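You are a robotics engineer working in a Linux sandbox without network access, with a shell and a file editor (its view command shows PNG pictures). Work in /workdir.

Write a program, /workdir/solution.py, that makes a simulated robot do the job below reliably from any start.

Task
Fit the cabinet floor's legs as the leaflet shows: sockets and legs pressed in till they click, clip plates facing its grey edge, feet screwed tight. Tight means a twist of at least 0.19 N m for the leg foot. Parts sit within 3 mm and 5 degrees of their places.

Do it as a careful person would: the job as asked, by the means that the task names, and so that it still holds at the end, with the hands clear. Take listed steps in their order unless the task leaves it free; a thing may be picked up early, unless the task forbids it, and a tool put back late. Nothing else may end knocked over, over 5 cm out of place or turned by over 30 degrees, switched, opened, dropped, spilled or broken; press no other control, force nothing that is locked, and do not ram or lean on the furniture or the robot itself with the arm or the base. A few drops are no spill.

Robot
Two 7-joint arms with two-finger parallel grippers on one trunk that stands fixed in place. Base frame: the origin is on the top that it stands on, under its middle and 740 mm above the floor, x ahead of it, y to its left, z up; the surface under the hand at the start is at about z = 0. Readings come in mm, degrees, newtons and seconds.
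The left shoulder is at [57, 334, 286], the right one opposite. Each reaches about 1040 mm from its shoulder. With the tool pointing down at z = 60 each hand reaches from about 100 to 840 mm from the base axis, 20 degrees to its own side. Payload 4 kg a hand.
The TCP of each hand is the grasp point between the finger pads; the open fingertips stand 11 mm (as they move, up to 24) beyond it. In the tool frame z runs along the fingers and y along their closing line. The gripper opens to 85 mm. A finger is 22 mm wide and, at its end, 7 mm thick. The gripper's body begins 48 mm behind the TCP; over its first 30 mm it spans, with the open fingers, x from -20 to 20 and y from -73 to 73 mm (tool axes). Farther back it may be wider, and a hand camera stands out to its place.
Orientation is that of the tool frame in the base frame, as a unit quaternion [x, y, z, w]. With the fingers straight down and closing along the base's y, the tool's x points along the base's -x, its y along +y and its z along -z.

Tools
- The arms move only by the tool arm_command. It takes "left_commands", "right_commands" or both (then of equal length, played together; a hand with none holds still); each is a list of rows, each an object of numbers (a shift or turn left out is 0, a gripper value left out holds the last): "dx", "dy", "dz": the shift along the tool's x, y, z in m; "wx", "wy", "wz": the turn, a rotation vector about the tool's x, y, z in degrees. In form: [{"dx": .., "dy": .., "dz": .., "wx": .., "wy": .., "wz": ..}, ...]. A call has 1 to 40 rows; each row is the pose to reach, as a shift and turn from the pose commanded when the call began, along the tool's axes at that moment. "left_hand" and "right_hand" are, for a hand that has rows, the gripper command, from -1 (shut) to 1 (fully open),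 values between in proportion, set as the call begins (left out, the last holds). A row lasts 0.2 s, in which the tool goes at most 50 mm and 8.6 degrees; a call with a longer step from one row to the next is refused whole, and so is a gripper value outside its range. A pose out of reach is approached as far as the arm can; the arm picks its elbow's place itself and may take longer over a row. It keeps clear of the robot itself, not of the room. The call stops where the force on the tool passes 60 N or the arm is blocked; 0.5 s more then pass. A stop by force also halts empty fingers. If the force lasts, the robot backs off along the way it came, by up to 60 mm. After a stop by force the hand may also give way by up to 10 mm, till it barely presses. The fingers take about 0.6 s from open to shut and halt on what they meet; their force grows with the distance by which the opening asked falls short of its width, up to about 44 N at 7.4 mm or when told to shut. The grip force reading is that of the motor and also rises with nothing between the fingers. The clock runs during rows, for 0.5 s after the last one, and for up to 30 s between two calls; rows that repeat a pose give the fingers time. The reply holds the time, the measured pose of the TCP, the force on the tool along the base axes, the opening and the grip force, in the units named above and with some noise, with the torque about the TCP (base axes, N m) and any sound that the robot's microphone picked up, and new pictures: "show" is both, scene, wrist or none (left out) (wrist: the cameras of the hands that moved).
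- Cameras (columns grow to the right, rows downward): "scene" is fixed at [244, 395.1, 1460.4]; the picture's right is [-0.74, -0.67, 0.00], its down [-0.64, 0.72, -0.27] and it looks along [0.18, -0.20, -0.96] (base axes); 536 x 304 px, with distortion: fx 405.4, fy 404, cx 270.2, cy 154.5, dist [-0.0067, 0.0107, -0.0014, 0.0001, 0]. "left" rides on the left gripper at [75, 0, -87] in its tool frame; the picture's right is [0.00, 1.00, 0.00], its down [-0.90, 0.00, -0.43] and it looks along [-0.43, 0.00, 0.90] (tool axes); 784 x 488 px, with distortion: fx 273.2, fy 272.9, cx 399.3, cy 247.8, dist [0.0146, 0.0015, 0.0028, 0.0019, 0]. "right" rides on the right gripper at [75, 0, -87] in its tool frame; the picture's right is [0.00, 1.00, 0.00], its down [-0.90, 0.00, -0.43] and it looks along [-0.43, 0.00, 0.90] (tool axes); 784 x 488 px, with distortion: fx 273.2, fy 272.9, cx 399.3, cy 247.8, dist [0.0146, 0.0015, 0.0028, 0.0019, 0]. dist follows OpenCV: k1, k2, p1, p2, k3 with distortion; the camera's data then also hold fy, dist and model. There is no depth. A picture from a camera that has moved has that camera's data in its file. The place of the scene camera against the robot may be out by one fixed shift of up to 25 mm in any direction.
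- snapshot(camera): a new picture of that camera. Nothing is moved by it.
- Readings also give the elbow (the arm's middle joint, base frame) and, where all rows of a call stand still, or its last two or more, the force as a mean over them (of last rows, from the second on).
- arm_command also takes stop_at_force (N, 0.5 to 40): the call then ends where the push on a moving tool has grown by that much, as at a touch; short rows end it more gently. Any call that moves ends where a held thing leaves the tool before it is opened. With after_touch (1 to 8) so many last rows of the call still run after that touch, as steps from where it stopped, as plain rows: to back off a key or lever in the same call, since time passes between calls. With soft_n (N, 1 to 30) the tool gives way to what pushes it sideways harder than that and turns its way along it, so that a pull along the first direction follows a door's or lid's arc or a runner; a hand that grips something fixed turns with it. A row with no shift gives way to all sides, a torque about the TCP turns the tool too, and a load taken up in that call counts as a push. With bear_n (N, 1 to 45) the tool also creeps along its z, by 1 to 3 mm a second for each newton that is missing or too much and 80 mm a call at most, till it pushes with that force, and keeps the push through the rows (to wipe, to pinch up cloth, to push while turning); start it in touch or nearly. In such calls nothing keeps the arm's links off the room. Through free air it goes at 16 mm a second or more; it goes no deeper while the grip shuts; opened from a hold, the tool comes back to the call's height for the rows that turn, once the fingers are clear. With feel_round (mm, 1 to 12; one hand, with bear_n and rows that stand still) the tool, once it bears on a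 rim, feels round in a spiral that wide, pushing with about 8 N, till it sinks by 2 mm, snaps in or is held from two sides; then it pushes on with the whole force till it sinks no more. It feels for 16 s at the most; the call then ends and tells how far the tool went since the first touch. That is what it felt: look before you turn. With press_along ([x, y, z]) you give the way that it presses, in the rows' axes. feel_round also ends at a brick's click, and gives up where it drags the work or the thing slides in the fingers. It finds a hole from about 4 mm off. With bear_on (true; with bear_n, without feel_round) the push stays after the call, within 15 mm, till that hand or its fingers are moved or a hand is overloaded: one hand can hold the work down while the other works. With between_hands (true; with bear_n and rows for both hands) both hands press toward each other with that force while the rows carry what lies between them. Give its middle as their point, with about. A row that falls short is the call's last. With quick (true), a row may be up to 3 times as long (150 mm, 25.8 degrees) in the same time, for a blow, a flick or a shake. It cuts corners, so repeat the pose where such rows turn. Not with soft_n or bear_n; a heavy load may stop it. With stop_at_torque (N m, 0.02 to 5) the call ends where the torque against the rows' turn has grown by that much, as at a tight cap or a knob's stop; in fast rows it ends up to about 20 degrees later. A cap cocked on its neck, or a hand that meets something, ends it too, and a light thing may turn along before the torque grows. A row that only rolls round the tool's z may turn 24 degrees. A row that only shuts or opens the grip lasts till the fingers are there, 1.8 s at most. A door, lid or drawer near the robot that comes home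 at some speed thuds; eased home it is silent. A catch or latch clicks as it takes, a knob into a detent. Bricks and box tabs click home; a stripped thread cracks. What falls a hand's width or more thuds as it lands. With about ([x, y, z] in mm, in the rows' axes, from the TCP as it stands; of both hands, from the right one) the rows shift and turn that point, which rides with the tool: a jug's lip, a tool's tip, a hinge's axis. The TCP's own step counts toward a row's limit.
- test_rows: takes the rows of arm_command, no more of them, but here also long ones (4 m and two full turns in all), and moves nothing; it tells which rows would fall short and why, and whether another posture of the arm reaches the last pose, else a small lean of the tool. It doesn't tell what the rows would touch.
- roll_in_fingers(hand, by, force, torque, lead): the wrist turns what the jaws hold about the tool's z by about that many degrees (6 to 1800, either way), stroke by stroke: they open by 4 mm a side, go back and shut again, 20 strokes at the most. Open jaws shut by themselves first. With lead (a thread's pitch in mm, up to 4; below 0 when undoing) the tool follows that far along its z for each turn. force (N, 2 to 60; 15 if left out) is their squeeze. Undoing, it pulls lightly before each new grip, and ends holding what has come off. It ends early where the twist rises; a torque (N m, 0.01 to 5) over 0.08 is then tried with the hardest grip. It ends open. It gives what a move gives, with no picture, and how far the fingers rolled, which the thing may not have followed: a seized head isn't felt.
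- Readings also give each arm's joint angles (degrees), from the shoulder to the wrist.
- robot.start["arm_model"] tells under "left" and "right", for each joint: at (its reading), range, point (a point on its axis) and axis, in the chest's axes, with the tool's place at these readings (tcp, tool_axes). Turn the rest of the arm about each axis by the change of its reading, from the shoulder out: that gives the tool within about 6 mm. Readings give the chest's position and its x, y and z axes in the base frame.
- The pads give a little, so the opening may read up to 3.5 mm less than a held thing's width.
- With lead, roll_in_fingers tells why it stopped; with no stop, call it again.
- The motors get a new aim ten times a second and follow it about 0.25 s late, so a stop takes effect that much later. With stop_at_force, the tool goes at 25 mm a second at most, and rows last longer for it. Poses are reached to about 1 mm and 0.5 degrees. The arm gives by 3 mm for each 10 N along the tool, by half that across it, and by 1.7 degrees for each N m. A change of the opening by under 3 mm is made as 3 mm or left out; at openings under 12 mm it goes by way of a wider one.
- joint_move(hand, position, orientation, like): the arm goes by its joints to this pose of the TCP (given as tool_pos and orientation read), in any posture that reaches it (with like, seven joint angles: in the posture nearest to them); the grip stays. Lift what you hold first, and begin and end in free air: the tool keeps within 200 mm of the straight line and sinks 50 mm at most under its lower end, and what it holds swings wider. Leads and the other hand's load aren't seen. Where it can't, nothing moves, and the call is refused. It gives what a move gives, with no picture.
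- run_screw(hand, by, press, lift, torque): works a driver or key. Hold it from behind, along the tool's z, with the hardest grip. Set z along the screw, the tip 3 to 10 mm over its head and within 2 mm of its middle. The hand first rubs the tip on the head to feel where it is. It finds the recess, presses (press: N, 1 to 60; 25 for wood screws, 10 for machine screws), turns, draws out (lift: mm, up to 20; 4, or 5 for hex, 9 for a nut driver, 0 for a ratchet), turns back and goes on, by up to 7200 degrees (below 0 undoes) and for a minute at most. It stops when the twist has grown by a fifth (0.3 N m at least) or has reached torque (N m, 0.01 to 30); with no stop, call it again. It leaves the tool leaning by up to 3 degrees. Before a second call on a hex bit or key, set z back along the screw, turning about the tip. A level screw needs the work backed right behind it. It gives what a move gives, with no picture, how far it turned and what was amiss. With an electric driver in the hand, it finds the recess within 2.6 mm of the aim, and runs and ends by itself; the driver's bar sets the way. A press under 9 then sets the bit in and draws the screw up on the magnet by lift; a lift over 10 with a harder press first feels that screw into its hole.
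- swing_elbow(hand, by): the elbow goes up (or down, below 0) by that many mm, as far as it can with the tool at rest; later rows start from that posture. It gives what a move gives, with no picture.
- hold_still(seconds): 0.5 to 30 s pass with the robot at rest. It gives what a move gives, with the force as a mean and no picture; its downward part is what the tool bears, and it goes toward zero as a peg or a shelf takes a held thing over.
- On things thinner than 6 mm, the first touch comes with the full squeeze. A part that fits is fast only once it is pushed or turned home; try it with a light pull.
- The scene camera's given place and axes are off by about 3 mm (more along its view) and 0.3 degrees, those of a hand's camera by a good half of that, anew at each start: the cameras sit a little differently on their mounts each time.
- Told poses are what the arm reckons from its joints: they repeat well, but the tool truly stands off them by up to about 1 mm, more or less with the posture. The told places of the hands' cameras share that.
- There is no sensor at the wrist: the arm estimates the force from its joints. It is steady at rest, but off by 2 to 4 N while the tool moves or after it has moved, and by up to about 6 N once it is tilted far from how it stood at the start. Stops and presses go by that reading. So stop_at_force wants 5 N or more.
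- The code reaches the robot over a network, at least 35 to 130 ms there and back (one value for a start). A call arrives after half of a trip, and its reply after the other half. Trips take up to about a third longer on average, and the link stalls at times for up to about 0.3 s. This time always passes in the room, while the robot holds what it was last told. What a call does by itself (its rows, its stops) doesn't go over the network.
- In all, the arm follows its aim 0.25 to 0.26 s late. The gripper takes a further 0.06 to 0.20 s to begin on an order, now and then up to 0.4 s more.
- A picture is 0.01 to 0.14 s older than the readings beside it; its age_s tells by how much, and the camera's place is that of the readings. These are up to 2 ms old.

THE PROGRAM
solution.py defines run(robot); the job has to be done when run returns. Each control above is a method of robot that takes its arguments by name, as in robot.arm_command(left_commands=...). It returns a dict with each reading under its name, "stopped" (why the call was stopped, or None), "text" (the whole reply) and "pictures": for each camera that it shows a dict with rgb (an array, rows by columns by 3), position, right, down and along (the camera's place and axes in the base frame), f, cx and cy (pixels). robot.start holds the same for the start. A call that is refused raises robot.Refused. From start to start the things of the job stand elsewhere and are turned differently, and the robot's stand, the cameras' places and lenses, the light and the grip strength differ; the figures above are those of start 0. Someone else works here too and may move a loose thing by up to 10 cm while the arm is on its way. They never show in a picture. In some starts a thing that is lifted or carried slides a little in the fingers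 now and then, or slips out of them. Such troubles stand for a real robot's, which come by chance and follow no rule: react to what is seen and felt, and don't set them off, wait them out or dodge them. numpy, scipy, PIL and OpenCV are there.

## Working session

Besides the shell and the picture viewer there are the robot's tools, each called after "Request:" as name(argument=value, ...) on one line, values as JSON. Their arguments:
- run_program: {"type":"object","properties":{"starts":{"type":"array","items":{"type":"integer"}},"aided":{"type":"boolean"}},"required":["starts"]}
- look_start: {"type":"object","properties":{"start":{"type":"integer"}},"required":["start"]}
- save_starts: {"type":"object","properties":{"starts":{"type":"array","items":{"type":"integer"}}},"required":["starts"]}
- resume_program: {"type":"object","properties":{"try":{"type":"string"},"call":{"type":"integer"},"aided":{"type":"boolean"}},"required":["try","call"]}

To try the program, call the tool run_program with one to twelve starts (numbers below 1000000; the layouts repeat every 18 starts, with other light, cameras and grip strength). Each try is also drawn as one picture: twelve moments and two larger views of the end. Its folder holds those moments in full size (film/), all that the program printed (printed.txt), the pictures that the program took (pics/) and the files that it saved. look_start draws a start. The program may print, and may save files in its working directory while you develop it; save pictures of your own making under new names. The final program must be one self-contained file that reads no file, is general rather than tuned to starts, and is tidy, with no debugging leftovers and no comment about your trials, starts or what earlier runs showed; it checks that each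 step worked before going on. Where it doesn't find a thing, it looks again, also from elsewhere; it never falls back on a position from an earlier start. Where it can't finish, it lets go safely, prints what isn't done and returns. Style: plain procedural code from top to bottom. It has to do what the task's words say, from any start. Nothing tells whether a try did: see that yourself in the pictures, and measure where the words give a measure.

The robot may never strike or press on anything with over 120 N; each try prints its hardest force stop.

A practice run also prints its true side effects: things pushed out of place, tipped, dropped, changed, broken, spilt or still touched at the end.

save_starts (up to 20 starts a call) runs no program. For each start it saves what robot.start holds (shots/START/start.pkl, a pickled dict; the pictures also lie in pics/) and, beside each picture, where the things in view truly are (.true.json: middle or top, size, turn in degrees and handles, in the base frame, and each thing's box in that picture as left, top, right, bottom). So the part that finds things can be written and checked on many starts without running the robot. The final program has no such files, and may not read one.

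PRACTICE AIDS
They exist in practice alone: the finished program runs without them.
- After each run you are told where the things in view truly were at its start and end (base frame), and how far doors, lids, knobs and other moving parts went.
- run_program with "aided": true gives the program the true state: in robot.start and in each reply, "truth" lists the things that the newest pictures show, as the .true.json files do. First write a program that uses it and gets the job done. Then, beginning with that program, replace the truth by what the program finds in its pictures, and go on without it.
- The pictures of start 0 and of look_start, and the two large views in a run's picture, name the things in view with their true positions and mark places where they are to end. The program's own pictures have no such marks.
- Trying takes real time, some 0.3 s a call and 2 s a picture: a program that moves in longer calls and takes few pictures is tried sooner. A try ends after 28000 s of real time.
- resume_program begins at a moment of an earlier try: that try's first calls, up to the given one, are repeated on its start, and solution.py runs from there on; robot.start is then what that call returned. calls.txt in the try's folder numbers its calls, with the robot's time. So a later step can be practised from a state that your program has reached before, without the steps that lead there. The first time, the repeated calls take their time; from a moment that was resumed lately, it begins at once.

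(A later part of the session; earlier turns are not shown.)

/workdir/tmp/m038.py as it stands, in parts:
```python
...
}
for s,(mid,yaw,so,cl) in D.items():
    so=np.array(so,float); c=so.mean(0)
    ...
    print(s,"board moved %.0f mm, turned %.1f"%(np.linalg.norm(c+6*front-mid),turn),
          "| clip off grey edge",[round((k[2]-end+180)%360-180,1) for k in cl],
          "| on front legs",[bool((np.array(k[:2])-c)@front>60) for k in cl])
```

Request:
run_program(starts=[93,94,95,96,97,98,99,100,101,102,103,104], aided=false)

```text
start 93: the program ran to its end; ended at 1104 s after 420 calls; force stops 0; side effects: none; picture: runs/043_start93/film.png
truly, at the start (base frame, mm): toe kick clip middle [387.0, 388.0, 9.0], turned -17.0 degrees; toe kick clip middle [157.0, 412.0, 9.0], turned -71.0 degrees; leg socket middle [281.0, 407.0, 18.0], turned -25.0 degrees; cabinet leg middle [301.0, -300.0, 16.0], turned 146.0 degrees; leg foot middle [25.0, -100.0, 21.0], turned -155.0 degrees; leg socket middle [261.0, 592.0, 18.0], turned 34.0 degrees; cabinet leg middle [485.0, 58.0, 16.0], turned 112.0 degrees; leg foot middle [248.0, -117.0, 21.0], turned -161.0 degrees; leg socket middle [516.0, 544.0, 18.0], turned 15.0 degrees; cabinet leg middle [350.0, -102.0, 16.0], turned 4.0 degrees; leg foot middle [127.0, -81.0, 21.0], turned 160.0 degrees; leg socket middle [469.0, 373.0, 18.0], turned -7.0 degrees; cabinet leg middle [415.0, -181.0, 16.0], turned 8.0 degrees; leg foot middle [301.0, -207.0, 21.0], turned 55.0 degrees; cabinet floor middle [307.0, 150.0, 10.0], turned -90.0 degrees; leaflet middle [652.0, 214.0, 133.0], turned -96.0 degrees
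truly, at the end (base frame, mm): toe kick clip middle [235.0, 18.0, 56.0], turned -91.0 degrees; toe kick clip middle [243.0, 287.0, 56.0], turned -89.0 degrees; leg socket middle [250.0, 287.0, 29.0], turned -42.0 degrees; leg foot middle [372.0, 14.0, 104.0], turned -100.0 degrees; leg socket middle [380.0, 283.0, 29.0], turned -12.0 degrees; cabinet leg middle [250.0, 287.0, 67.0], turned -17.0 degrees; leg foot middle [250.0, 287.0, 104.0], turned -147.0 degrees; leg socket middle [372.0, 14.0, 29.0], turned -61.0 degrees; cabinet leg middle [372.0, 14.0, 67.0], turned -32.0 degrees; leg foot middle [380.0, 283.0, 104.0], turned -82.0 degrees; leg socket middle [242.0, 17.0, 29.0], turned -38.0 degrees; cabinet leg middle [380.0, 283.0, 67.0], turned -46.0 degrees; leg foot middle [242.0, 17.0, 104.0], turned 100.0 degrees
done: sockets, legs, clips and feet are fitted

start 94: the program ran to its end; ended at 1180 s after 440 calls; force stops 0; side effects: none; picture: runs/043_start94/film.png
truly, at the start (base frame, mm): toe kick clip middle [399.0, 335.0, 9.0], turned -1.0 degrees; toe kick clip middle [430.0, 504.0, 9.0], turned 77.0 degrees; leg socket middle [156.0, 462.0, 18.0], turned -16.0 degrees; cabinet leg middle [41.0, -161.0, 16.0], turned -70.0 degrees; leg foot middle [202.0, -136.0, 21.0], turned -95.0 degrees; leg socket middle [94.0, 224.0, 18.0], turned -71.0 degrees; cabinet leg middle [391.0, -161.0, 16.0], turned -33.0 degrees; leg foot middle [357.0, -258.0, 21.0], turned -131.0 degrees; leg socket middle [317.0, 356.0, 18.0], turned 47.0 degrees; cabinet leg middle [247.0, -399.0, 16.0], turned 10.0 degrees; leg foot middle [223.0, -277.0, 21.0], turned 38.0 degrees; leg socket middle [338.0, 443.0, 18.0], turned 174.0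 degrees; cabinet leg middle [565.0, -252.0, 16.0], turned -96.0 degrees; leg foot middle [444.0, -375.0, 21.0], turned 57.0 degrees; leaflet middle [594.0, 98.0, 133.0], turned -87.0 degrees; cabinet floor middle [307.0, 100.0, 10.0], turned -90.0 degrees
truly, at the end (base frame, mm): toe kick clip middle [245.0, 236.0, 56.0], turned -90.0 degrees; toe kick clip middle [240.0, -34.0, 56.0], turned -91.0 degrees; leg socket middle [247.0, -34.0, 29.0], turned -16.0 degrees; leg foot middle [247.0, -34.0, 104.0], turned -156.0 degrees; leg socket middle [252.0, 236.0, 29.0], turned -116.0 degrees; cabinet leg middle [247.0, -34.0, 67.0], turned -31.0 degrees; leg foot middle [381.0, 234.0, 104.0], turned -86.0 degrees; leg socket middle [381.0, 234.0, 29.0], turned 89.0 degrees; cabinet leg middle [381.0, 234.0, 67.0], turned -61.0 degrees; leg foot middle [377.0, -36.0, 104.0], turned 52.0 degrees; leg socket middle [377.0, -36.0, 29.0], turned 148.0 degrees; cabinet leg middle [377.0, -36.0, 67.0], turned -66.0 degrees; leg foot middle [251.0, 236.0, 104.0], turned 135.0 degrees
done: sockets, legs, clips and feet are fitted

start 95: the program ran to its end; ended at 1206 s after 431 calls; force stops 0; side effects: none; picture: runs/043_start95/film.png
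truly, at the start (base frame, mm): toe kick clip middle [206.0, 504.0, 9.0], turned 4.0 degrees; toe kick clip middle [558.0, 475.0, 9.0], turned 4.0 degrees; leg socket middle [111.0, 490.0, 18.0], turned -77.0 degrees; cabinet leg middle [458.0, -70.0, 16.0], turned -46.0 degrees; leg foot middle [354.0, -174.0, 21.0], turned 167.0 degrees; leg socket middle [227.0, 358.0, 18.0], turned -91.0 degrees; cabinet leg middle [389.0, -410.0, 16.0], turned 110.0 degrees; leg foot middle [240.0, -260.0, 21.0], turned -61.0 degrees; leg socket middle [415.0, 353.0, 18.0], turned 52.0 degrees; cabinet leg middle [267.0, -356.0, 16.0], turned -93.0 degrees; leg foot middle [480.0, -219.0, 21.0], turned -87.0 degrees; leg socket middle [317.0, 379.0, 18.0], turned 43.0 degrees; cabinet leg middle [102.0, -116.0, 16.0], turned 36.0 degrees; leg foot middle [436.0, -143.0, 21.0], turned -180.0 degrees; leaflet middle [643.0, 106.0, 133.0], turned -82.0 degrees; cabinet floor middle [307.0, 100.0, 10.0], turned -90.0 degrees
truly, at the end (base frame, mm): toe kick clip middle [243.0, 232.0, 56.0], turned -91.0 degrees; toe kick clip middle [242.0, -38.0, 56.0], turned -90.0 degrees; leg socket middle [249.0, -38.0, 29.0], turned 44.0 degrees; cabinet leg middle [250.0, 232.0, 67.0], turned -149.0 degrees; leg foot middle [249.0, -38.0, 104.0], turned -163.0 degrees; leg socket middle [380.0, 232.0, 29.0], turned -90.0 degrees; cabinet leg middle [380.0, 232.0, 67.0], turned -78.0 degrees; leg foot middle [379.0, -38.0, 104.0], turned 179.0 degrees; leg socket middle [250.0, 232.0, 29.0], turned 158.0 degrees; leg foot middle [380.0, 232.0, 104.0], turned -40.0 degrees; leg socket middle [379.0, -38.0, 29.0], turned 178.0 degrees; cabinet leg middle [249.0, -38.0, 67.0], turned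 -17.0 degrees; leg foot middle [250.0, 232.0, 104.0], turned -133.0 degrees
done: sockets, legs, clips and feet are fitted

start 96: the program ran to its end; ended at 1196 s after 441 calls; force stops 0; side effects: none; picture: runs/043_start96/film.png
truly, at the start (base frame, mm): toe kick clip middle [425.0, 362.0, 9.0], turned 76.0 degrees; toe kick clip middle [263.0, 311.0, 9.0], turned 11.0 degrees; leg socket middle [76.0, 173.0, 18.0], turned 126.0 degrees; cabinet leg middle [85.0, -95.0, 16.0], turned -140.0 degrees; leg foot middle [33.0, -211.0, 21.0], turned -52.0 degrees; leg socket middle [366.0, 281.0, 18.0], turned 166.0 degrees; cabinet leg middle [168.0, -350.0, 16.0], turned -147.0 degrees; leg foot middle [503.0, -343.0, 21.0], turned -92.0 degrees; leg socket middle [472.0, -18.0, 18.0], turned 91.0 degrees; cabinet leg middle [450.0, -255.0, 16.0], turned 11.0 degrees; leg foot middle [193.0, -444.0, 21.0], turned 36.0 degrees; leg socket middle [277.0, 492.0, 18.0], turned 21.0 degrees; cabinet leg middle [371.0, -385.0, 16.0], turned 58.0 degrees; leg foot middle [348.0, -256.0, 21.0], turned 2.0 degrees; leaflet middle [631.0, -56.0, 133.0], turned -92.0 degrees; cabinet floor middle [307.0, 0.0, 10.0], turned -90.0 degrees
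truly, at the end (base frame, mm): toe kick clip middle [238.0, -133.0, 56.0], turned -91.0 degrees; toe kick clip middle [245.0, 137.0, 56.0], turned -91.0 degrees; leg socket middle [246.0, -133.0, 29.0], turned 4.0 degrees; cabinet leg middle [376.0, -136.0, 67.0], turned -151.0 degrees; leg foot middle [376.0, -136.0, 104.0], turned -8.0 degrees; leg socket middle [383.0, 133.0, 29.0], turned 120.0 degrees; cabinet leg middle [253.0, 137.0, 67.0], turned 168.0 degrees; leg foot middle [253.0, 137.0, 104.0], turned -32.0 degrees; leg socket middle [376.0, -136.0, 29.0], turned 74.0 degrees; cabinet leg middle [383.0, 133.0, 67.0], turned -63.0 degrees; leg foot middle [383.0, 133.0, 104.0], turned -146.0 degrees; leg socket middle [253.0, 137.0, 29.0], turned -11.0 degrees; cabinet leg middle [246.0, -133.0, 67.0], turned -1.0 degrees; leg foot middle [246.0, -133.0, 104.0], turned -14.0 degrees
done: sockets, legs, clips and feet are fitted

start 97: the program ran to its end; ended at 1119 s after 402 calls; force stops 0; side effects: none; picture: runs/043_start97/film.png
truly, at the start (base frame, mm): toe kick clip middle [434.0, 368.0, 9.0], turned -19.0 degrees; toe kick clip middle [355.0, 514.0, 9.0], turned -90.0 degrees; leg socket middle [264.0, 358.0, 18.0], turned -45.0 degrees; cabinet leg middle [467.0, 106.0, 16.0], turned -47.0 degrees; leg foot middle [443.0, -327.0, 21.0], turned 29.0 degrees; leg socket middle [141.0, 439.0, 18.0], turned -142.0 degrees; cabinet leg middle [300.0, -144.0, 16.0], turned 127.0 degrees; leg foot middle [288.0, -422.0, 21.0], turned -53.0 degrees; leg socket middle [108.0, 170.0, 18.0], turned 42.0 degrees; cabinet leg middle [321.0, -260.0, 16.0], turned 66.0 degrees; leg foot middle [501.0, -110.0, 21.0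], turned 10.0 degrees; leg socket middle [228.0, 473.0, 18.0], turned -88.0 degrees; cabinet leg middle [177.0, -279.0, 16.0], turned 8.0 degrees; leg foot middle [211.0, -179.0, 21.0], turned -10.0 degrees; leaflet middle [647.0, 173.0, 133.0], turned -98.0 degrees; cabinet floor middle [307.0, 100.0, 10.0], turned -90.0 degrees
truly, at the end (base frame, mm): toe kick clip middle [240.0, -35.0, 56.0], turned -90.0 degrees; toe kick clip middle [243.0, 235.0, 56.0], turned -90.0 degrees; leg socket middle [377.0, -36.0, 29.0], turned -1.0 degrees; cabinet leg middle [380.0, 234.0, 67.0], turned -60.0 degrees; leg foot middle [380.0, 234.0, 104.0], turned 104.0 degrees; leg socket middle [247.0, -35.0, 29.0], turned -52.0 degrees; cabinet leg middle [377.0, -36.0, 67.0], turned 148.0 degrees; leg foot middle [247.0, -35.0, 104.0], turned -68.0 degrees; leg socket middle [250.0, 235.0, 29.0], turned 27.0 degrees; cabinet leg middle [250.0, 235.0, 67.0], turned -45.0 degrees; leg foot middle [250.0, 235.0, 104.0], turned 56.0 degrees; leg socket middle [380.0, 234.0, 29.0], turned -74.0 degrees; cabinet leg middle [247.0, -35.0, 67.0], turned -31.0 degrees; leg foot middle [377.0, -36.0, 104.0], turned 95.0 degrees
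done: sockets, legs, clips and feet are fitted

start 98: the program ran to its end; ended at 1162 s after 418 calls; force stops 0; side effects: none; picture: runs/043_start98/film.png
truly, at the start (base frame, mm): toe kick clip middle [467.0, 456.0, 9.0], turned 25.0 degrees; toe kick clip middle [316.0, 600.0, 9.0], turned -102.0 degrees; leg socket middle [89.0, 233.0, 18.0], turned 18.0 degrees; cabinet leg middle [123.0, -241.0, 16.0], turned 102.0 degrees; leg foot middle [316.0, -60.0, 21.0], turned 105.0 degrees; leg socket middle [157.0, 478.0, 18.0], turned 162.0 degrees; cabinet leg middle [414.0, -179.0, 16.0], turned 25.0 degrees; leg foot middle [220.0, -279.0, 21.0], turned 88.0 degrees; leg socket middle [505.0, 570.0, 18.0], turned -72.0 degrees; cabinet leg middle [410.0, -64.0, 16.0], turned 43.0 degrees; leg foot middle [127.0, -23.0, 21.0], turned -151.0 degrees; leg socket middle [253.0, 469.0, 18.0], turned 12.0 degrees; cabinet leg middle [350.0, -314.0, 16.0], turned 30.0 degrees; leg foot middle [89.0, 94.0, 21.0], turned 40.0 degrees; leaflet middle [650.0, 117.0, 133.0], turned -93.0 degrees; cabinet floor middle [307.0, 200.0, 10.0], turned -90.0 degrees
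truly, at the end (base frame, mm): toe kick clip middle [238.0, 67.0, 56.0], turned -91.0 degrees; toe kick clip middle [245.0, 337.0, 56.0], turned -91.0 degrees; leg socket middle [246.0, 67.0, 29.0], turned 46.0 degrees; cabinet leg middle [246.0, 67.0, 67.0], turned 164.0 degrees; leg foot middle [246.0, 67.0, 104.0], turned 105.0 degrees; leg socket middle [252.0, 337.0, 29.0], turned 131.0 degrees; cabinet leg middle [382.0, 334.0, 67.0], turned -75.0 degrees; leg foot middle [376.0, 64.0, 104.0], turned 132.0 degrees; leg socket middle [376.0, 64.0, 29.0], turned -119.0 degrees; cabinet leg middle [252.0, 337.0, 67.0], turned 41.0 degrees; leg foot middle [382.0, 334.0, 104.0], turned 104.0 degrees; leg socket middle [382.0, 334.0, 29.0], turned 56.0 degrees; cabinet leg middle [376.0, 64.0, 67.0], turned -46.0 degrees; leg foot middle [252.0, 337.0, 104.0], turned -96.0 degrees
done: sockets, legs, clips and feet are fitted

start 99: the program ran to its end; ended at 1205 s after 430 calls; force stops 0; side effects: none; picture: runs/043_start99/film.png
truly, at the start (base frame, mm): toe kick clip middle [591.0, 503.0, 9.0], turned 136.0 degrees; toe kick clip middle [471.0, 177.0, 9.0], turned -56.0 degrees; leg socket middle [376.0, 442.0, 18.0], turned -21.0 degrees; cabinet leg middle [100.0, -128.0, 16.0], turned 48.0 degrees; leg foot middle [370.0, -306.0, 21.0], turned -11.0 degrees; leg socket middle [50.0, 495.0, 18.0], turned 33.0 degrees; cabinet leg middle [192.0, -96.0, 16.0], turned -80.0 degrees; leg foot middle [430.0, -215.0, 21.0], turned 87.0 degrees; leg socket middle [273.0, 486.0, 18.0], turned -41.0 degrees; cabinet leg middle [405.0, -77.0, 16.0], turned 48.0 degrees; leg foot middle [285.0, -37.0, 21.0], turned -102.0 degrees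; leg socket middle [315.0, 615.0, 18.0], turned 43.0 degrees; cabinet leg middle [189.0, -274.0, 16.0], turned 120.0 degrees; leg foot middle [329.0, -180.0, 21.0], turned 74.0 degrees; leaflet middle [634.0, 178.0, 133.0], turned -87.0 degrees; cabinet floor middle [307.0, 200.0, 10.0], turned -90.0 degrees
truly, at the end (base frame, mm): toe kick clip middle [240.0, 66.0, 56.0], turned -90.0 degrees; toe kick clip middle [244.0, 337.0, 56.0], turned -91.0 degrees; leg socket middle [381.0, 334.0, 29.0], turned -51.0 degrees; cabinet leg middle [247.0, 66.0, 67.0], turned -16.0 degrees; leg foot middle [377.0, 64.0, 104.0], turned 3.0 degrees; leg socket middle [251.0, 336.0, 29.0], turned -28.0 degrees; cabinet leg middle [381.0, 334.0, 67.0], turned -96.0 degrees; leg foot middle [251.0, 336.0, 104.0], turned -48.0 degrees; leg socket middle [247.0, 66.0, 29.0], turned -57.0 degrees; cabinet leg middle [377.0, 64.0, 67.0], turned 29.0 degrees; leg foot middle [381.0, 334.0, 104.0], turned 96.0 degrees; leg socket middle [377.0, 64.0, 29.0], turned -18.0 degrees; cabinet leg middle [251.0, 336.0, 67.0], turned -62.0 degrees; leg foot middle [247.0, 66.0, 104.0], turned 73.0 degrees
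done: sockets, legs, clips and feet are fitted

start 100: the program ran to its end; ended at 1299 s after 470 calls; force stops 0; side effects: none; picture: runs/043_start100/film.png
truly, at the start (base frame, mm): toe kick clip middle [745.0, -120.0, 9.0], turned 20.0 degrees; toe kick clip middle [749.0, 250.0, 9.0], turned -36.0 degrees; leg socket middle [974.0, 12.0, 18.0], turned -180.0 degrees; cabinet leg middle [177.0, -19.0, 16.0], turned -78.0 degrees; leg foot middle [284.0, 28.0, 21.0], turned -164.0 degrees; leg socket middle [812.0, 92.0, 18.0], turned 125.0 degrees; cabinet leg middle [102.0, -178.0, 16.0], turned -150.0 degrees; leg foot middle [279.0, 120.0, 21.0], turned -111.0 degrees; leg socket middle [563.0, 235.0, 18.0], turned 91.0 degrees; cabinet leg middle [158.0, 264.0, 16.0], turned -153.0 degrees; leg foot middle [276.0, -139.0, 21.0], turned -99.0 degrees; leg socket middle [651.0, -127.0, 18.0], turned -12.0 degrees; cabinet leg middle [129.0, 131.0, 16.0], turned 68.0 degrees; leg foot middle [324.0, 285.0, 21.0], turned -178.0 degrees; leaflet middle [551.0, -276.0, 133.0], turned 179.0 degrees; cabinet floor middle [550.0, 43.0, 10.0], turned 180.0 degrees
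truly, at the end (base frame, mm): toe kick clip middle [416.0, 110.0, 56.0], turned 179.0 degrees; toe kick clip middle [686.0, 106.0, 56.0], turned 179.0 degrees; leg socket middle [683.0, -31.0, 29.0], turned -150.0 degrees; cabinet leg middle [413.0, -27.0, 67.0], turned -136.0 degrees; leg foot middle [416.0, 103.0, 104.0], turned -180.0 degrees; leg socket middle [685.0, 98.0, 29.0], turned 168.0 degrees; cabinet leg middle [683.0, -31.0, 67.0], turned -177.0 degrees; leg foot middle [683.0, -31.0, 104.0], turned 115.0 degrees; leg socket middle [416.0, 103.0, 29.0], turned 75.0 degrees; cabinet leg middle [685.0, 98.0, 67.0], turned -177.0 degrees; leg foot middle [685.0, 98.0, 104.0], turned 96.0 degrees; leg socket middle [413.0, -27.0, 29.0], turned 40.0 degrees; cabinet leg middle [416.0, 103.0, 67.0], turned 135.0 degrees; leg foot middle [413.0, -27.0, 104.0], turned 123.0 degrees; leaflet middle [551.0, -276.0, 133.0], turned 179.0 degrees
done: sockets, legs, clips and feet are fitted

start 101: the program ran to its end; ended at 1321 s after 507 calls; force stops 0; side effects: none; picture: runs/043_start101/film.png
truly, at the start (base frame, mm): toe kick clip middle [613.0, -132.0, 9.0], turned 84.0 degrees; toe kick clip middle [786.0, -56.0, 9.0], turned 151.0 degrees; leg socket middle [578.0, 243.0, 18.0], turned 109.0 degrees; cabinet leg middle [260.0, -195.0, 16.0], turned 136.0 degrees; leg foot middle [147.0, 239.0, 21.0], turned 168.0 degrees; leg socket middle [827.0, 77.0, 18.0], turned 155.0 degrees; cabinet leg middle [217.0, -21.0, 16.0], turned 114.0 degrees; leg foot middle [359.0, 233.0, 21.0], turned 7.0 degrees; leg socket middle [743.0, 208.0, 18.0], turned 13.0 degrees; cabinet leg middle [425.0, -120.0, 16.0], turned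 -143.0 degrees; leg foot middle [458.0, 213.0, 21.0], turned -100.0 degrees; leg socket middle [983.0, -16.0, 18.0], turned -101.0 degrees; cabinet leg middle [121.0, -118.0, 16.0], turned 15.0 degrees; leg foot middle [235.0, 71.0, 21.0], turned -89.0 degrees; cabinet floor middle [550.0, 43.0, 10.0], turned 180.0 degrees; leaflet middle [563.0, -282.0, 133.0], turned -180.0 degrees
truly, at the end (base frame, mm): toe kick clip middle [416.0, 109.0, 56.0], turned 180.0 degrees; toe kick clip middle [686.0, 107.0, 57.0], turned 180.0 degrees; leg socket middle [686.0, 100.0, 29.0], turned 93.0 degrees; cabinet leg middle [414.0, -28.0, 67.0], turned 134.0 degrees; leg foot middle [684.0, -30.0, 104.0], turned 94.0 degrees; leg socket middle [684.0, -30.0, 29.0], turned 110.0 degrees; cabinet leg middle [684.0, -30.0, 67.0], turned 94.0 degrees; leg foot middle [414.0, -28.0, 104.0], turned -8.0 degrees; leg socket middle [414.0, -28.0, 29.0], turned -17.0 degrees; cabinet leg middle [686.0, 100.0, 67.0], turned -117.0 degrees; leg foot middle [416.0, 102.0, 104.0], turned -115.0 degrees; leg socket middle [416.0, 102.0, 29.0], turned 3.0 degrees; cabinet leg middle [416.0, 102.0, 67.0], turned -82.0 degrees; leg foot middle [686.0, 100.0, 104.0], turned -104.0 degrees; leaflet middle [563.0, -282.0, 133.0], turned -180.0 degrees
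done: sockets, legs, clips and feet are fitted

start 102: the program ran to its end; ended at 1245 s after 438 calls; force stops 0; side effects: none; picture: runs/043_start102/film.png
truly, at the start (base frame, mm): toe kick clip middle [234.0, 370.0, 9.0], turned 29.0 degrees; toe kick clip middle [430.0, 393.0, 9.0], turned -129.0 degrees; leg socket middle [450.0, 300.0, 18.0], turned 32.0 degrees; cabinet leg middle [225.0, -265.0, 16.0], turned -73.0 degrees; leg foot middle [55.0, -120.0, 21.0], turned -31.0 degrees; leg socket middle [211.0, 486.0, 18.0], turned -11.0 degrees; cabinet leg middle [395.0, -191.0, 16.0], turned 176.0 degrees; leg foot middle [95.0, -225.0, 21.0], turned 156.0 degrees; leg socket middle [38.0, 134.0, 18.0], turned 149.0 degrees; cabinet leg middle [227.0, -424.0, 16.0], turned -138.0 degrees; leg foot middle [437.0, -352.0, 21.0], turned 155.0 degrees; leg socket middle [324.0, 499.0, 18.0], turned 166.0 degrees; cabinet leg middle [338.0, -270.0, 16.0], turned -67.0 degrees; leg foot middle [-29.0, -220.0, 21.0], turned 32.0 degrees; leaflet middle [581.0, -15.0, 133.0], turned -90.0 degrees; cabinet floor middle [257.0, 50.0, 10.0], turned -90.0 degrees
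truly, at the end (base frame, mm): toe kick clip middle [195.0, 202.0, 56.0], turned -97.0 degrees; toe kick clip middle [163.0, -67.0, 56.0], turned -97.0 degrees; leg socket middle [300.0, -83.0, 29.0], turned -35.0 degrees; cabinet leg middle [331.0, 185.0, 67.0], turned -66.0 degrees; leg foot middle [331.0, 185.0, 104.0], turned 7.0 degrees; leg socket middle [202.0, 200.0, 29.0], turned -77.0 degrees; cabinet leg middle [170.0, -68.0, 67.0], turned -156.0 degrees; leg foot middle [300.0, -83.0, 104.0], turned 119.0 degrees; leg socket middle [331.0, 185.0, 29.0], turned -128.0 degrees; leg foot middle [170.0, -68.0, 104.0], turned -166.0 degrees; leg socket middle [170.0, -68.0, 29.0], turned 40.0 degrees; cabinet leg middle [300.0, -83.0, 67.0], turned -52.0 degrees; leg foot middle [202.0, 200.0, 104.0], turned -94.0 degrees
done: sockets, legs, clips and feet are fitted

start 103: the program ran to its end; ended at 1189 s after 434 calls; force stops 0; side effects: none; picture: runs/043_start103/film.png
truly, at the start (base frame, mm): toe kick clip middle [325.0, 507.0, 9.0], turned 137.0 degrees; toe kick clip middle [238.0, 639.0, 9.0], turned -130.0 degrees; leg socket middle [122.0, 454.0, 18.0], turned 59.0 degrees; cabinet leg middle [197.0, -176.0, 16.0], turned -42.0 degrees; leg foot middle [496.0, -181.0, 21.0], turned 45.0 degrees; leg socket middle [428.0, 600.0, 18.0], turned -50.0 degrees; cabinet leg middle [295.0, -280.0, 16.0], turned 5.0 degrees; leg foot middle [124.0, 202.0, 21.0], turned 2.0 degrees; leg socket middle [232.0, 464.0, 18.0], turned 9.0 degrees; cabinet leg middle [472.0, -65.0, 16.0], turned 92.0 degrees; leg foot middle [162.0, -71.0, 21.0], turned -83.0 degrees; leg socket middle [430.0, 478.0, 18.0], turned 145.0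 degrees; cabinet leg middle [256.0, -41.0, 16.0], turned 29.0 degrees; leg foot middle [393.0, -193.0, 21.0], turned -132.0 degrees; cabinet floor middle [307.0, 200.0, 10.0], turned -90.0 degrees; leaflet middle [651.0, 134.0, 133.0], turned -89.0 degrees
truly, at the end (base frame, mm): toe kick clip middle [245.0, 335.0, 56.0], turned -92.0 degrees; toe kick clip middle [237.0, 65.0, 56.0], turned -92.0 degrees; leg socket middle [253.0, 335.0, 29.0], turned 27.0 degrees; cabinet leg middle [244.0, 65.0, 67.0], turned -47.0 degrees; leg foot middle [244.0, 65.0, 104.0], turned 75.0 degrees; leg socket middle [374.0, 61.0, 29.0], turned -156.0 degrees; cabinet leg middle [374.0, 61.0, 67.0], turned -59.0 degrees; leg foot middle [253.0, 335.0, 104.0], turned -88.0 degrees; leg socket middle [244.0, 65.0, 29.0], turned -6.0 degrees; cabinet leg middle [253.0, 335.0, 67.0], turned -31.0 degrees; leg foot middle [374.0, 61.0, 104.0], turned -25.0 degrees; leg socket middle [383.0, 331.0, 29.0], turned 128.0 degrees; cabinet leg middle [383.0, 331.0, 67.0], turned -76.0 degrees; leg foot middle [383.0, 331.0, 104.0], turned 77.0 degrees
done: sockets, legs, clips and feet are fitted

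start 104: the program ran to its end; ended at 1172 s after 421 calls; force stops 0; side effects: none; picture: runs/043_start104/film.png
truly, at the start (base frame, mm): toe kick clip middle [251.0, 507.0, 9.0], turned 59.0 degrees; toe kick clip middle [333.0, 427.0, 9.0], turned 19.0 degrees; leg socket middle [108.0, 34.0, 18.0], turned -127.0 degrees; cabinet leg middle [345.0, -306.0, 16.0], turned 97.0 degrees; leg foot middle [157.0, -332.0, 21.0], turned 19.0 degrees; leg socket middle [162.0, 539.0, 18.0], turned 176.0 degrees; cabinet leg middle [243.0, -82.0, 16.0], turned -14.0 degrees; leg foot middle [490.0, -233.0, 21.0], turned -40.0 degrees; leg socket middle [242.0, 400.0, 18.0], turned -88.0 degrees; cabinet leg middle [128.0, -68.0, 16.0], turned 27.0 degrees; leg foot middle [127.0, -183.0, 21.0], turned 40.0 degrees; leg socket middle [471.0, 519.0, 18.0], turned 159.0 degrees; cabinet leg middle [243.0, -234.0, 16.0], turned -44.0 degrees; leg foot middle [340.0, -189.0, 21.0], turned -122.0 degrees; leaflet middle [560.0, 130.0, 133.0], turned -86.0 degrees; cabinet floor middle [307.0, 150.0, 10.0], turned -90.0 degrees
truly, at the end (base frame, mm): toe kick clip middle [241.0, 285.0, 56.0], turned -90.0 degrees; toe kick clip middle [241.0, 15.0, 56.0], turned -90.0 degrees; leg socket middle [249.0, 15.0, 29.0], turned -112.0 degrees; cabinet leg middle [379.0, 285.0, 67.0], turned -105.0 degrees; leg foot middle [379.0, 15.0, 104.0], turned -70.0 degrees; leg socket middle [379.0, 285.0, 29.0], turned -168.0 degrees; cabinet leg middle [379.0, 15.0, 67.0], turned -45.0 degrees; leg foot middle [249.0, 285.0, 104.0], turned 20.0 degrees; leg socket middle [249.0, 285.0, 29.0], turned -132.0 degrees; leg foot middle [249.0, 15.0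, 104.0], turned 85.0 degrees; leg socket middle [379.0, 15.0, 29.0], turned 114.0 degrees; cabinet leg middle [249.0, 15.0, 67.0], turned -30.0 degrees; leg foot middle [379.0, 285.0, 104.0], turned 30.0 degrees
done: sockets, legs, clips and feet are fitted
```

```bash
cd /workdir && python3 - <<'EOF'
s=open('tmp/m038.py').read()
a,b=s.index("D = {"),s.index("for s,(mid")
D='''D = {
93: ((307,150),-90,[(250,287),(380,283),(372,14),(242,17)],[(235,18,-91),(243,287,-89)]),
94: ((307,100),-90,[(247,-34),(252,236),(381,234),(377,-36)],[(245,236,-90),(240,-34,-91)]),
95: ((307,100),-90,[(249,-38),(380,232),(250,232),(379,-38)],[(243,232,-91),(242,-38,-90)]),
96: ((307,0),-90,[(246,-133),(383,133),(376,-136),(253,137)],[(238,-133,-91),(245,137,-91)]),
97: ((307,100),-90,[(377,-36),(247,-35),(250,235),(380,234)],[(240,-35,-90),(243,235,-90)]),
98: ((307,200),-90,[(246,67),(252,337),(376,64),(382,334)],[(238,67,-91),(245,337,-91)]),
99: ((307,200),-90,[(381,334),(251,336),(247,66),(377,64)],[(240,66,-90),(244,337,-91)]),
100: ((550,43),180,[(683,-31),(685,98),(416,103),(413,-27)],[(416,110,179),(686,106,179)]),
101: ((550,43),180,[(686,100),(684,-30),(414,-28),(416,102)],[(416,109,180),(686,107,180)]),
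102: ((257,50),-90,[(300,-83),(202,200),(331,185),(170,-68)],[(195,202,-97),(163,-67,-97)]),
103: ((307,200),-90,[(253,335),(374,61),(244,65),(383,331)],[(245,335,-92),(237,65,-92)]),
104: ((307,150),-90,[(249,15),(379,285),(249,285),(379,15)],[(241,285,-90),(241,15,-90)]),
}
'''
exec((s[:a]+D+s[b:]).replace("round((k[2]-end+180)%360-180,1)","float(round((k[2]-end+180)%360-180,1))"))
EOF
cat runs/038_*/printed.txt runs/043_*/printed.txt | sort | uniq -c; grep -l slipped runs/038_*/printed.txt runs/043_*/printed.txt | wc -l; cmp solution.py runs/043_start104/solution.py && echo same
```

```text
93 board moved 2 mm, turned -1.7 | clip off grey edge [0.7, 2.7] | on front legs [True, True]
94 board moved 1 mm, turned -1.0 | clip off grey edge [1.0, -0.0] | on front legs [True, True]
95 board moved 3 mm, turned -0.3 | clip off grey edge [-0.7, 0.3] | on front legs [True, True]
96 board moved 2 mm, turned -1.5 | clip off grey edge [0.5, 0.5] | on front legs [True, True]
97 board moved 1 mm, turned -0.7 | clip off grey edge [0.7, 0.7] | on front legs [True, True]
98 board moved 1 mm, turned -1.3 | clip off grey edge [0.3, 0.3] | on front legs [True, True]
99 board moved 1 mm, turned -0.8 | clip off grey edge [0.8, -0.2] | on front legs [True, True]
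100 board moved 1 mm, turned -0.9 | clip off grey edge [-0.1, -0.1] | on front legs [True, True]
101 board moved 1 mm, turned -0.3 | clip off grey edge [0.3, 0.3] | on front legs [True, True]
102 board moved 15 mm, turned -6.7 | clip off grey edge [-0.3, -0.3] | on front legs [True, True]
103 board moved 2 mm, turned -2.0 | clip off grey edge [-0.0, -0.0] | on front legs [True, True]
104 board moved 1 mm, turned 0.0 | clip off grey edge [0.0, 0.0] | on front legs [True, True]
      2 a clip slipped out of the fingers
      1 a foot slipped out of the fingers
      5 a leg slipped out of the fingers
      3 a socket slipped out of the fingers
     24 done: sockets, legs, clips and feet are fitted
7
same
```

View /workdir/runs/043_start101/film.png

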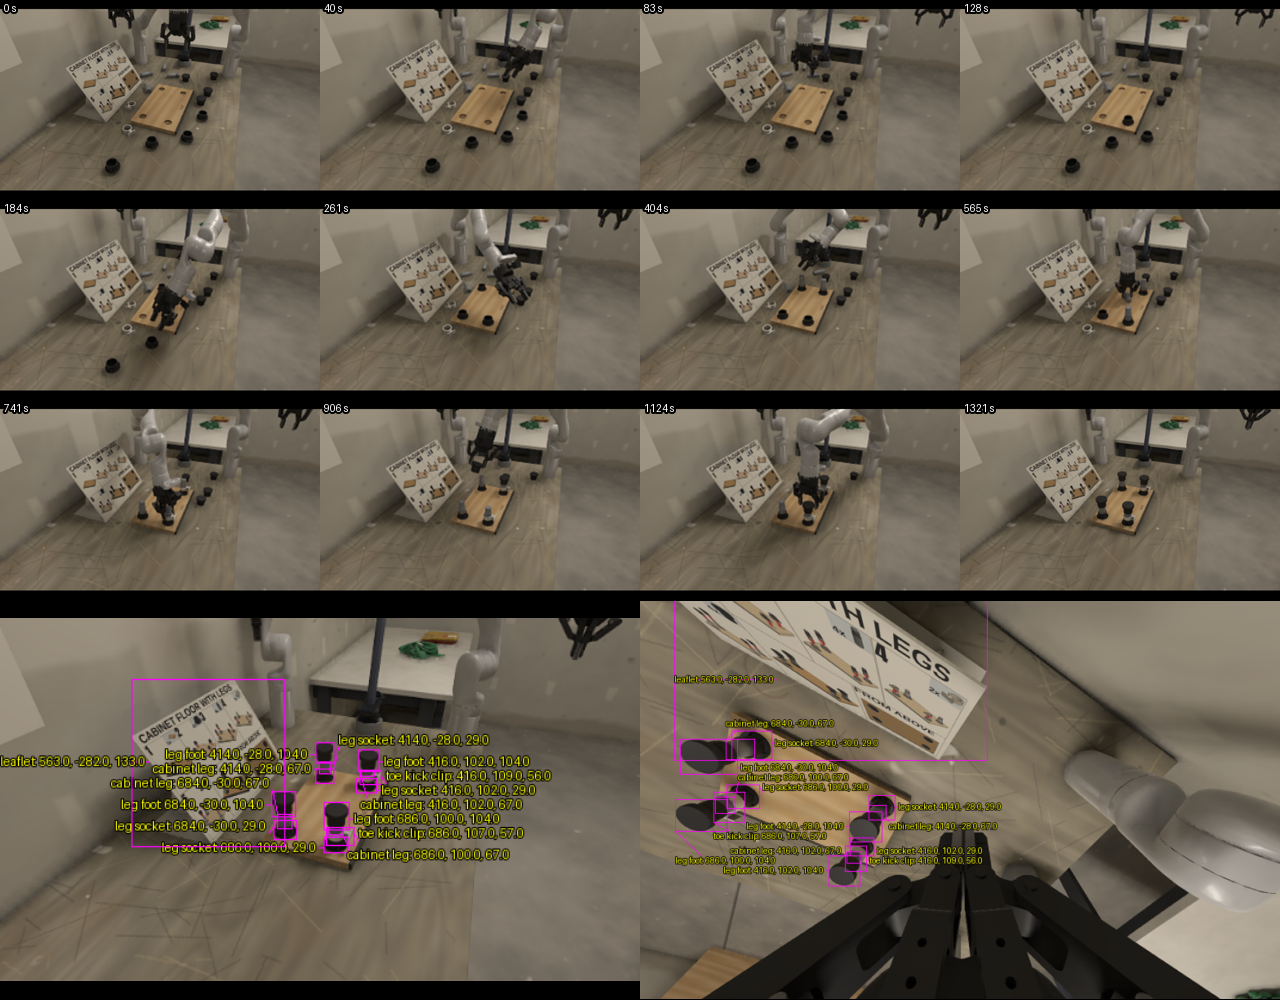

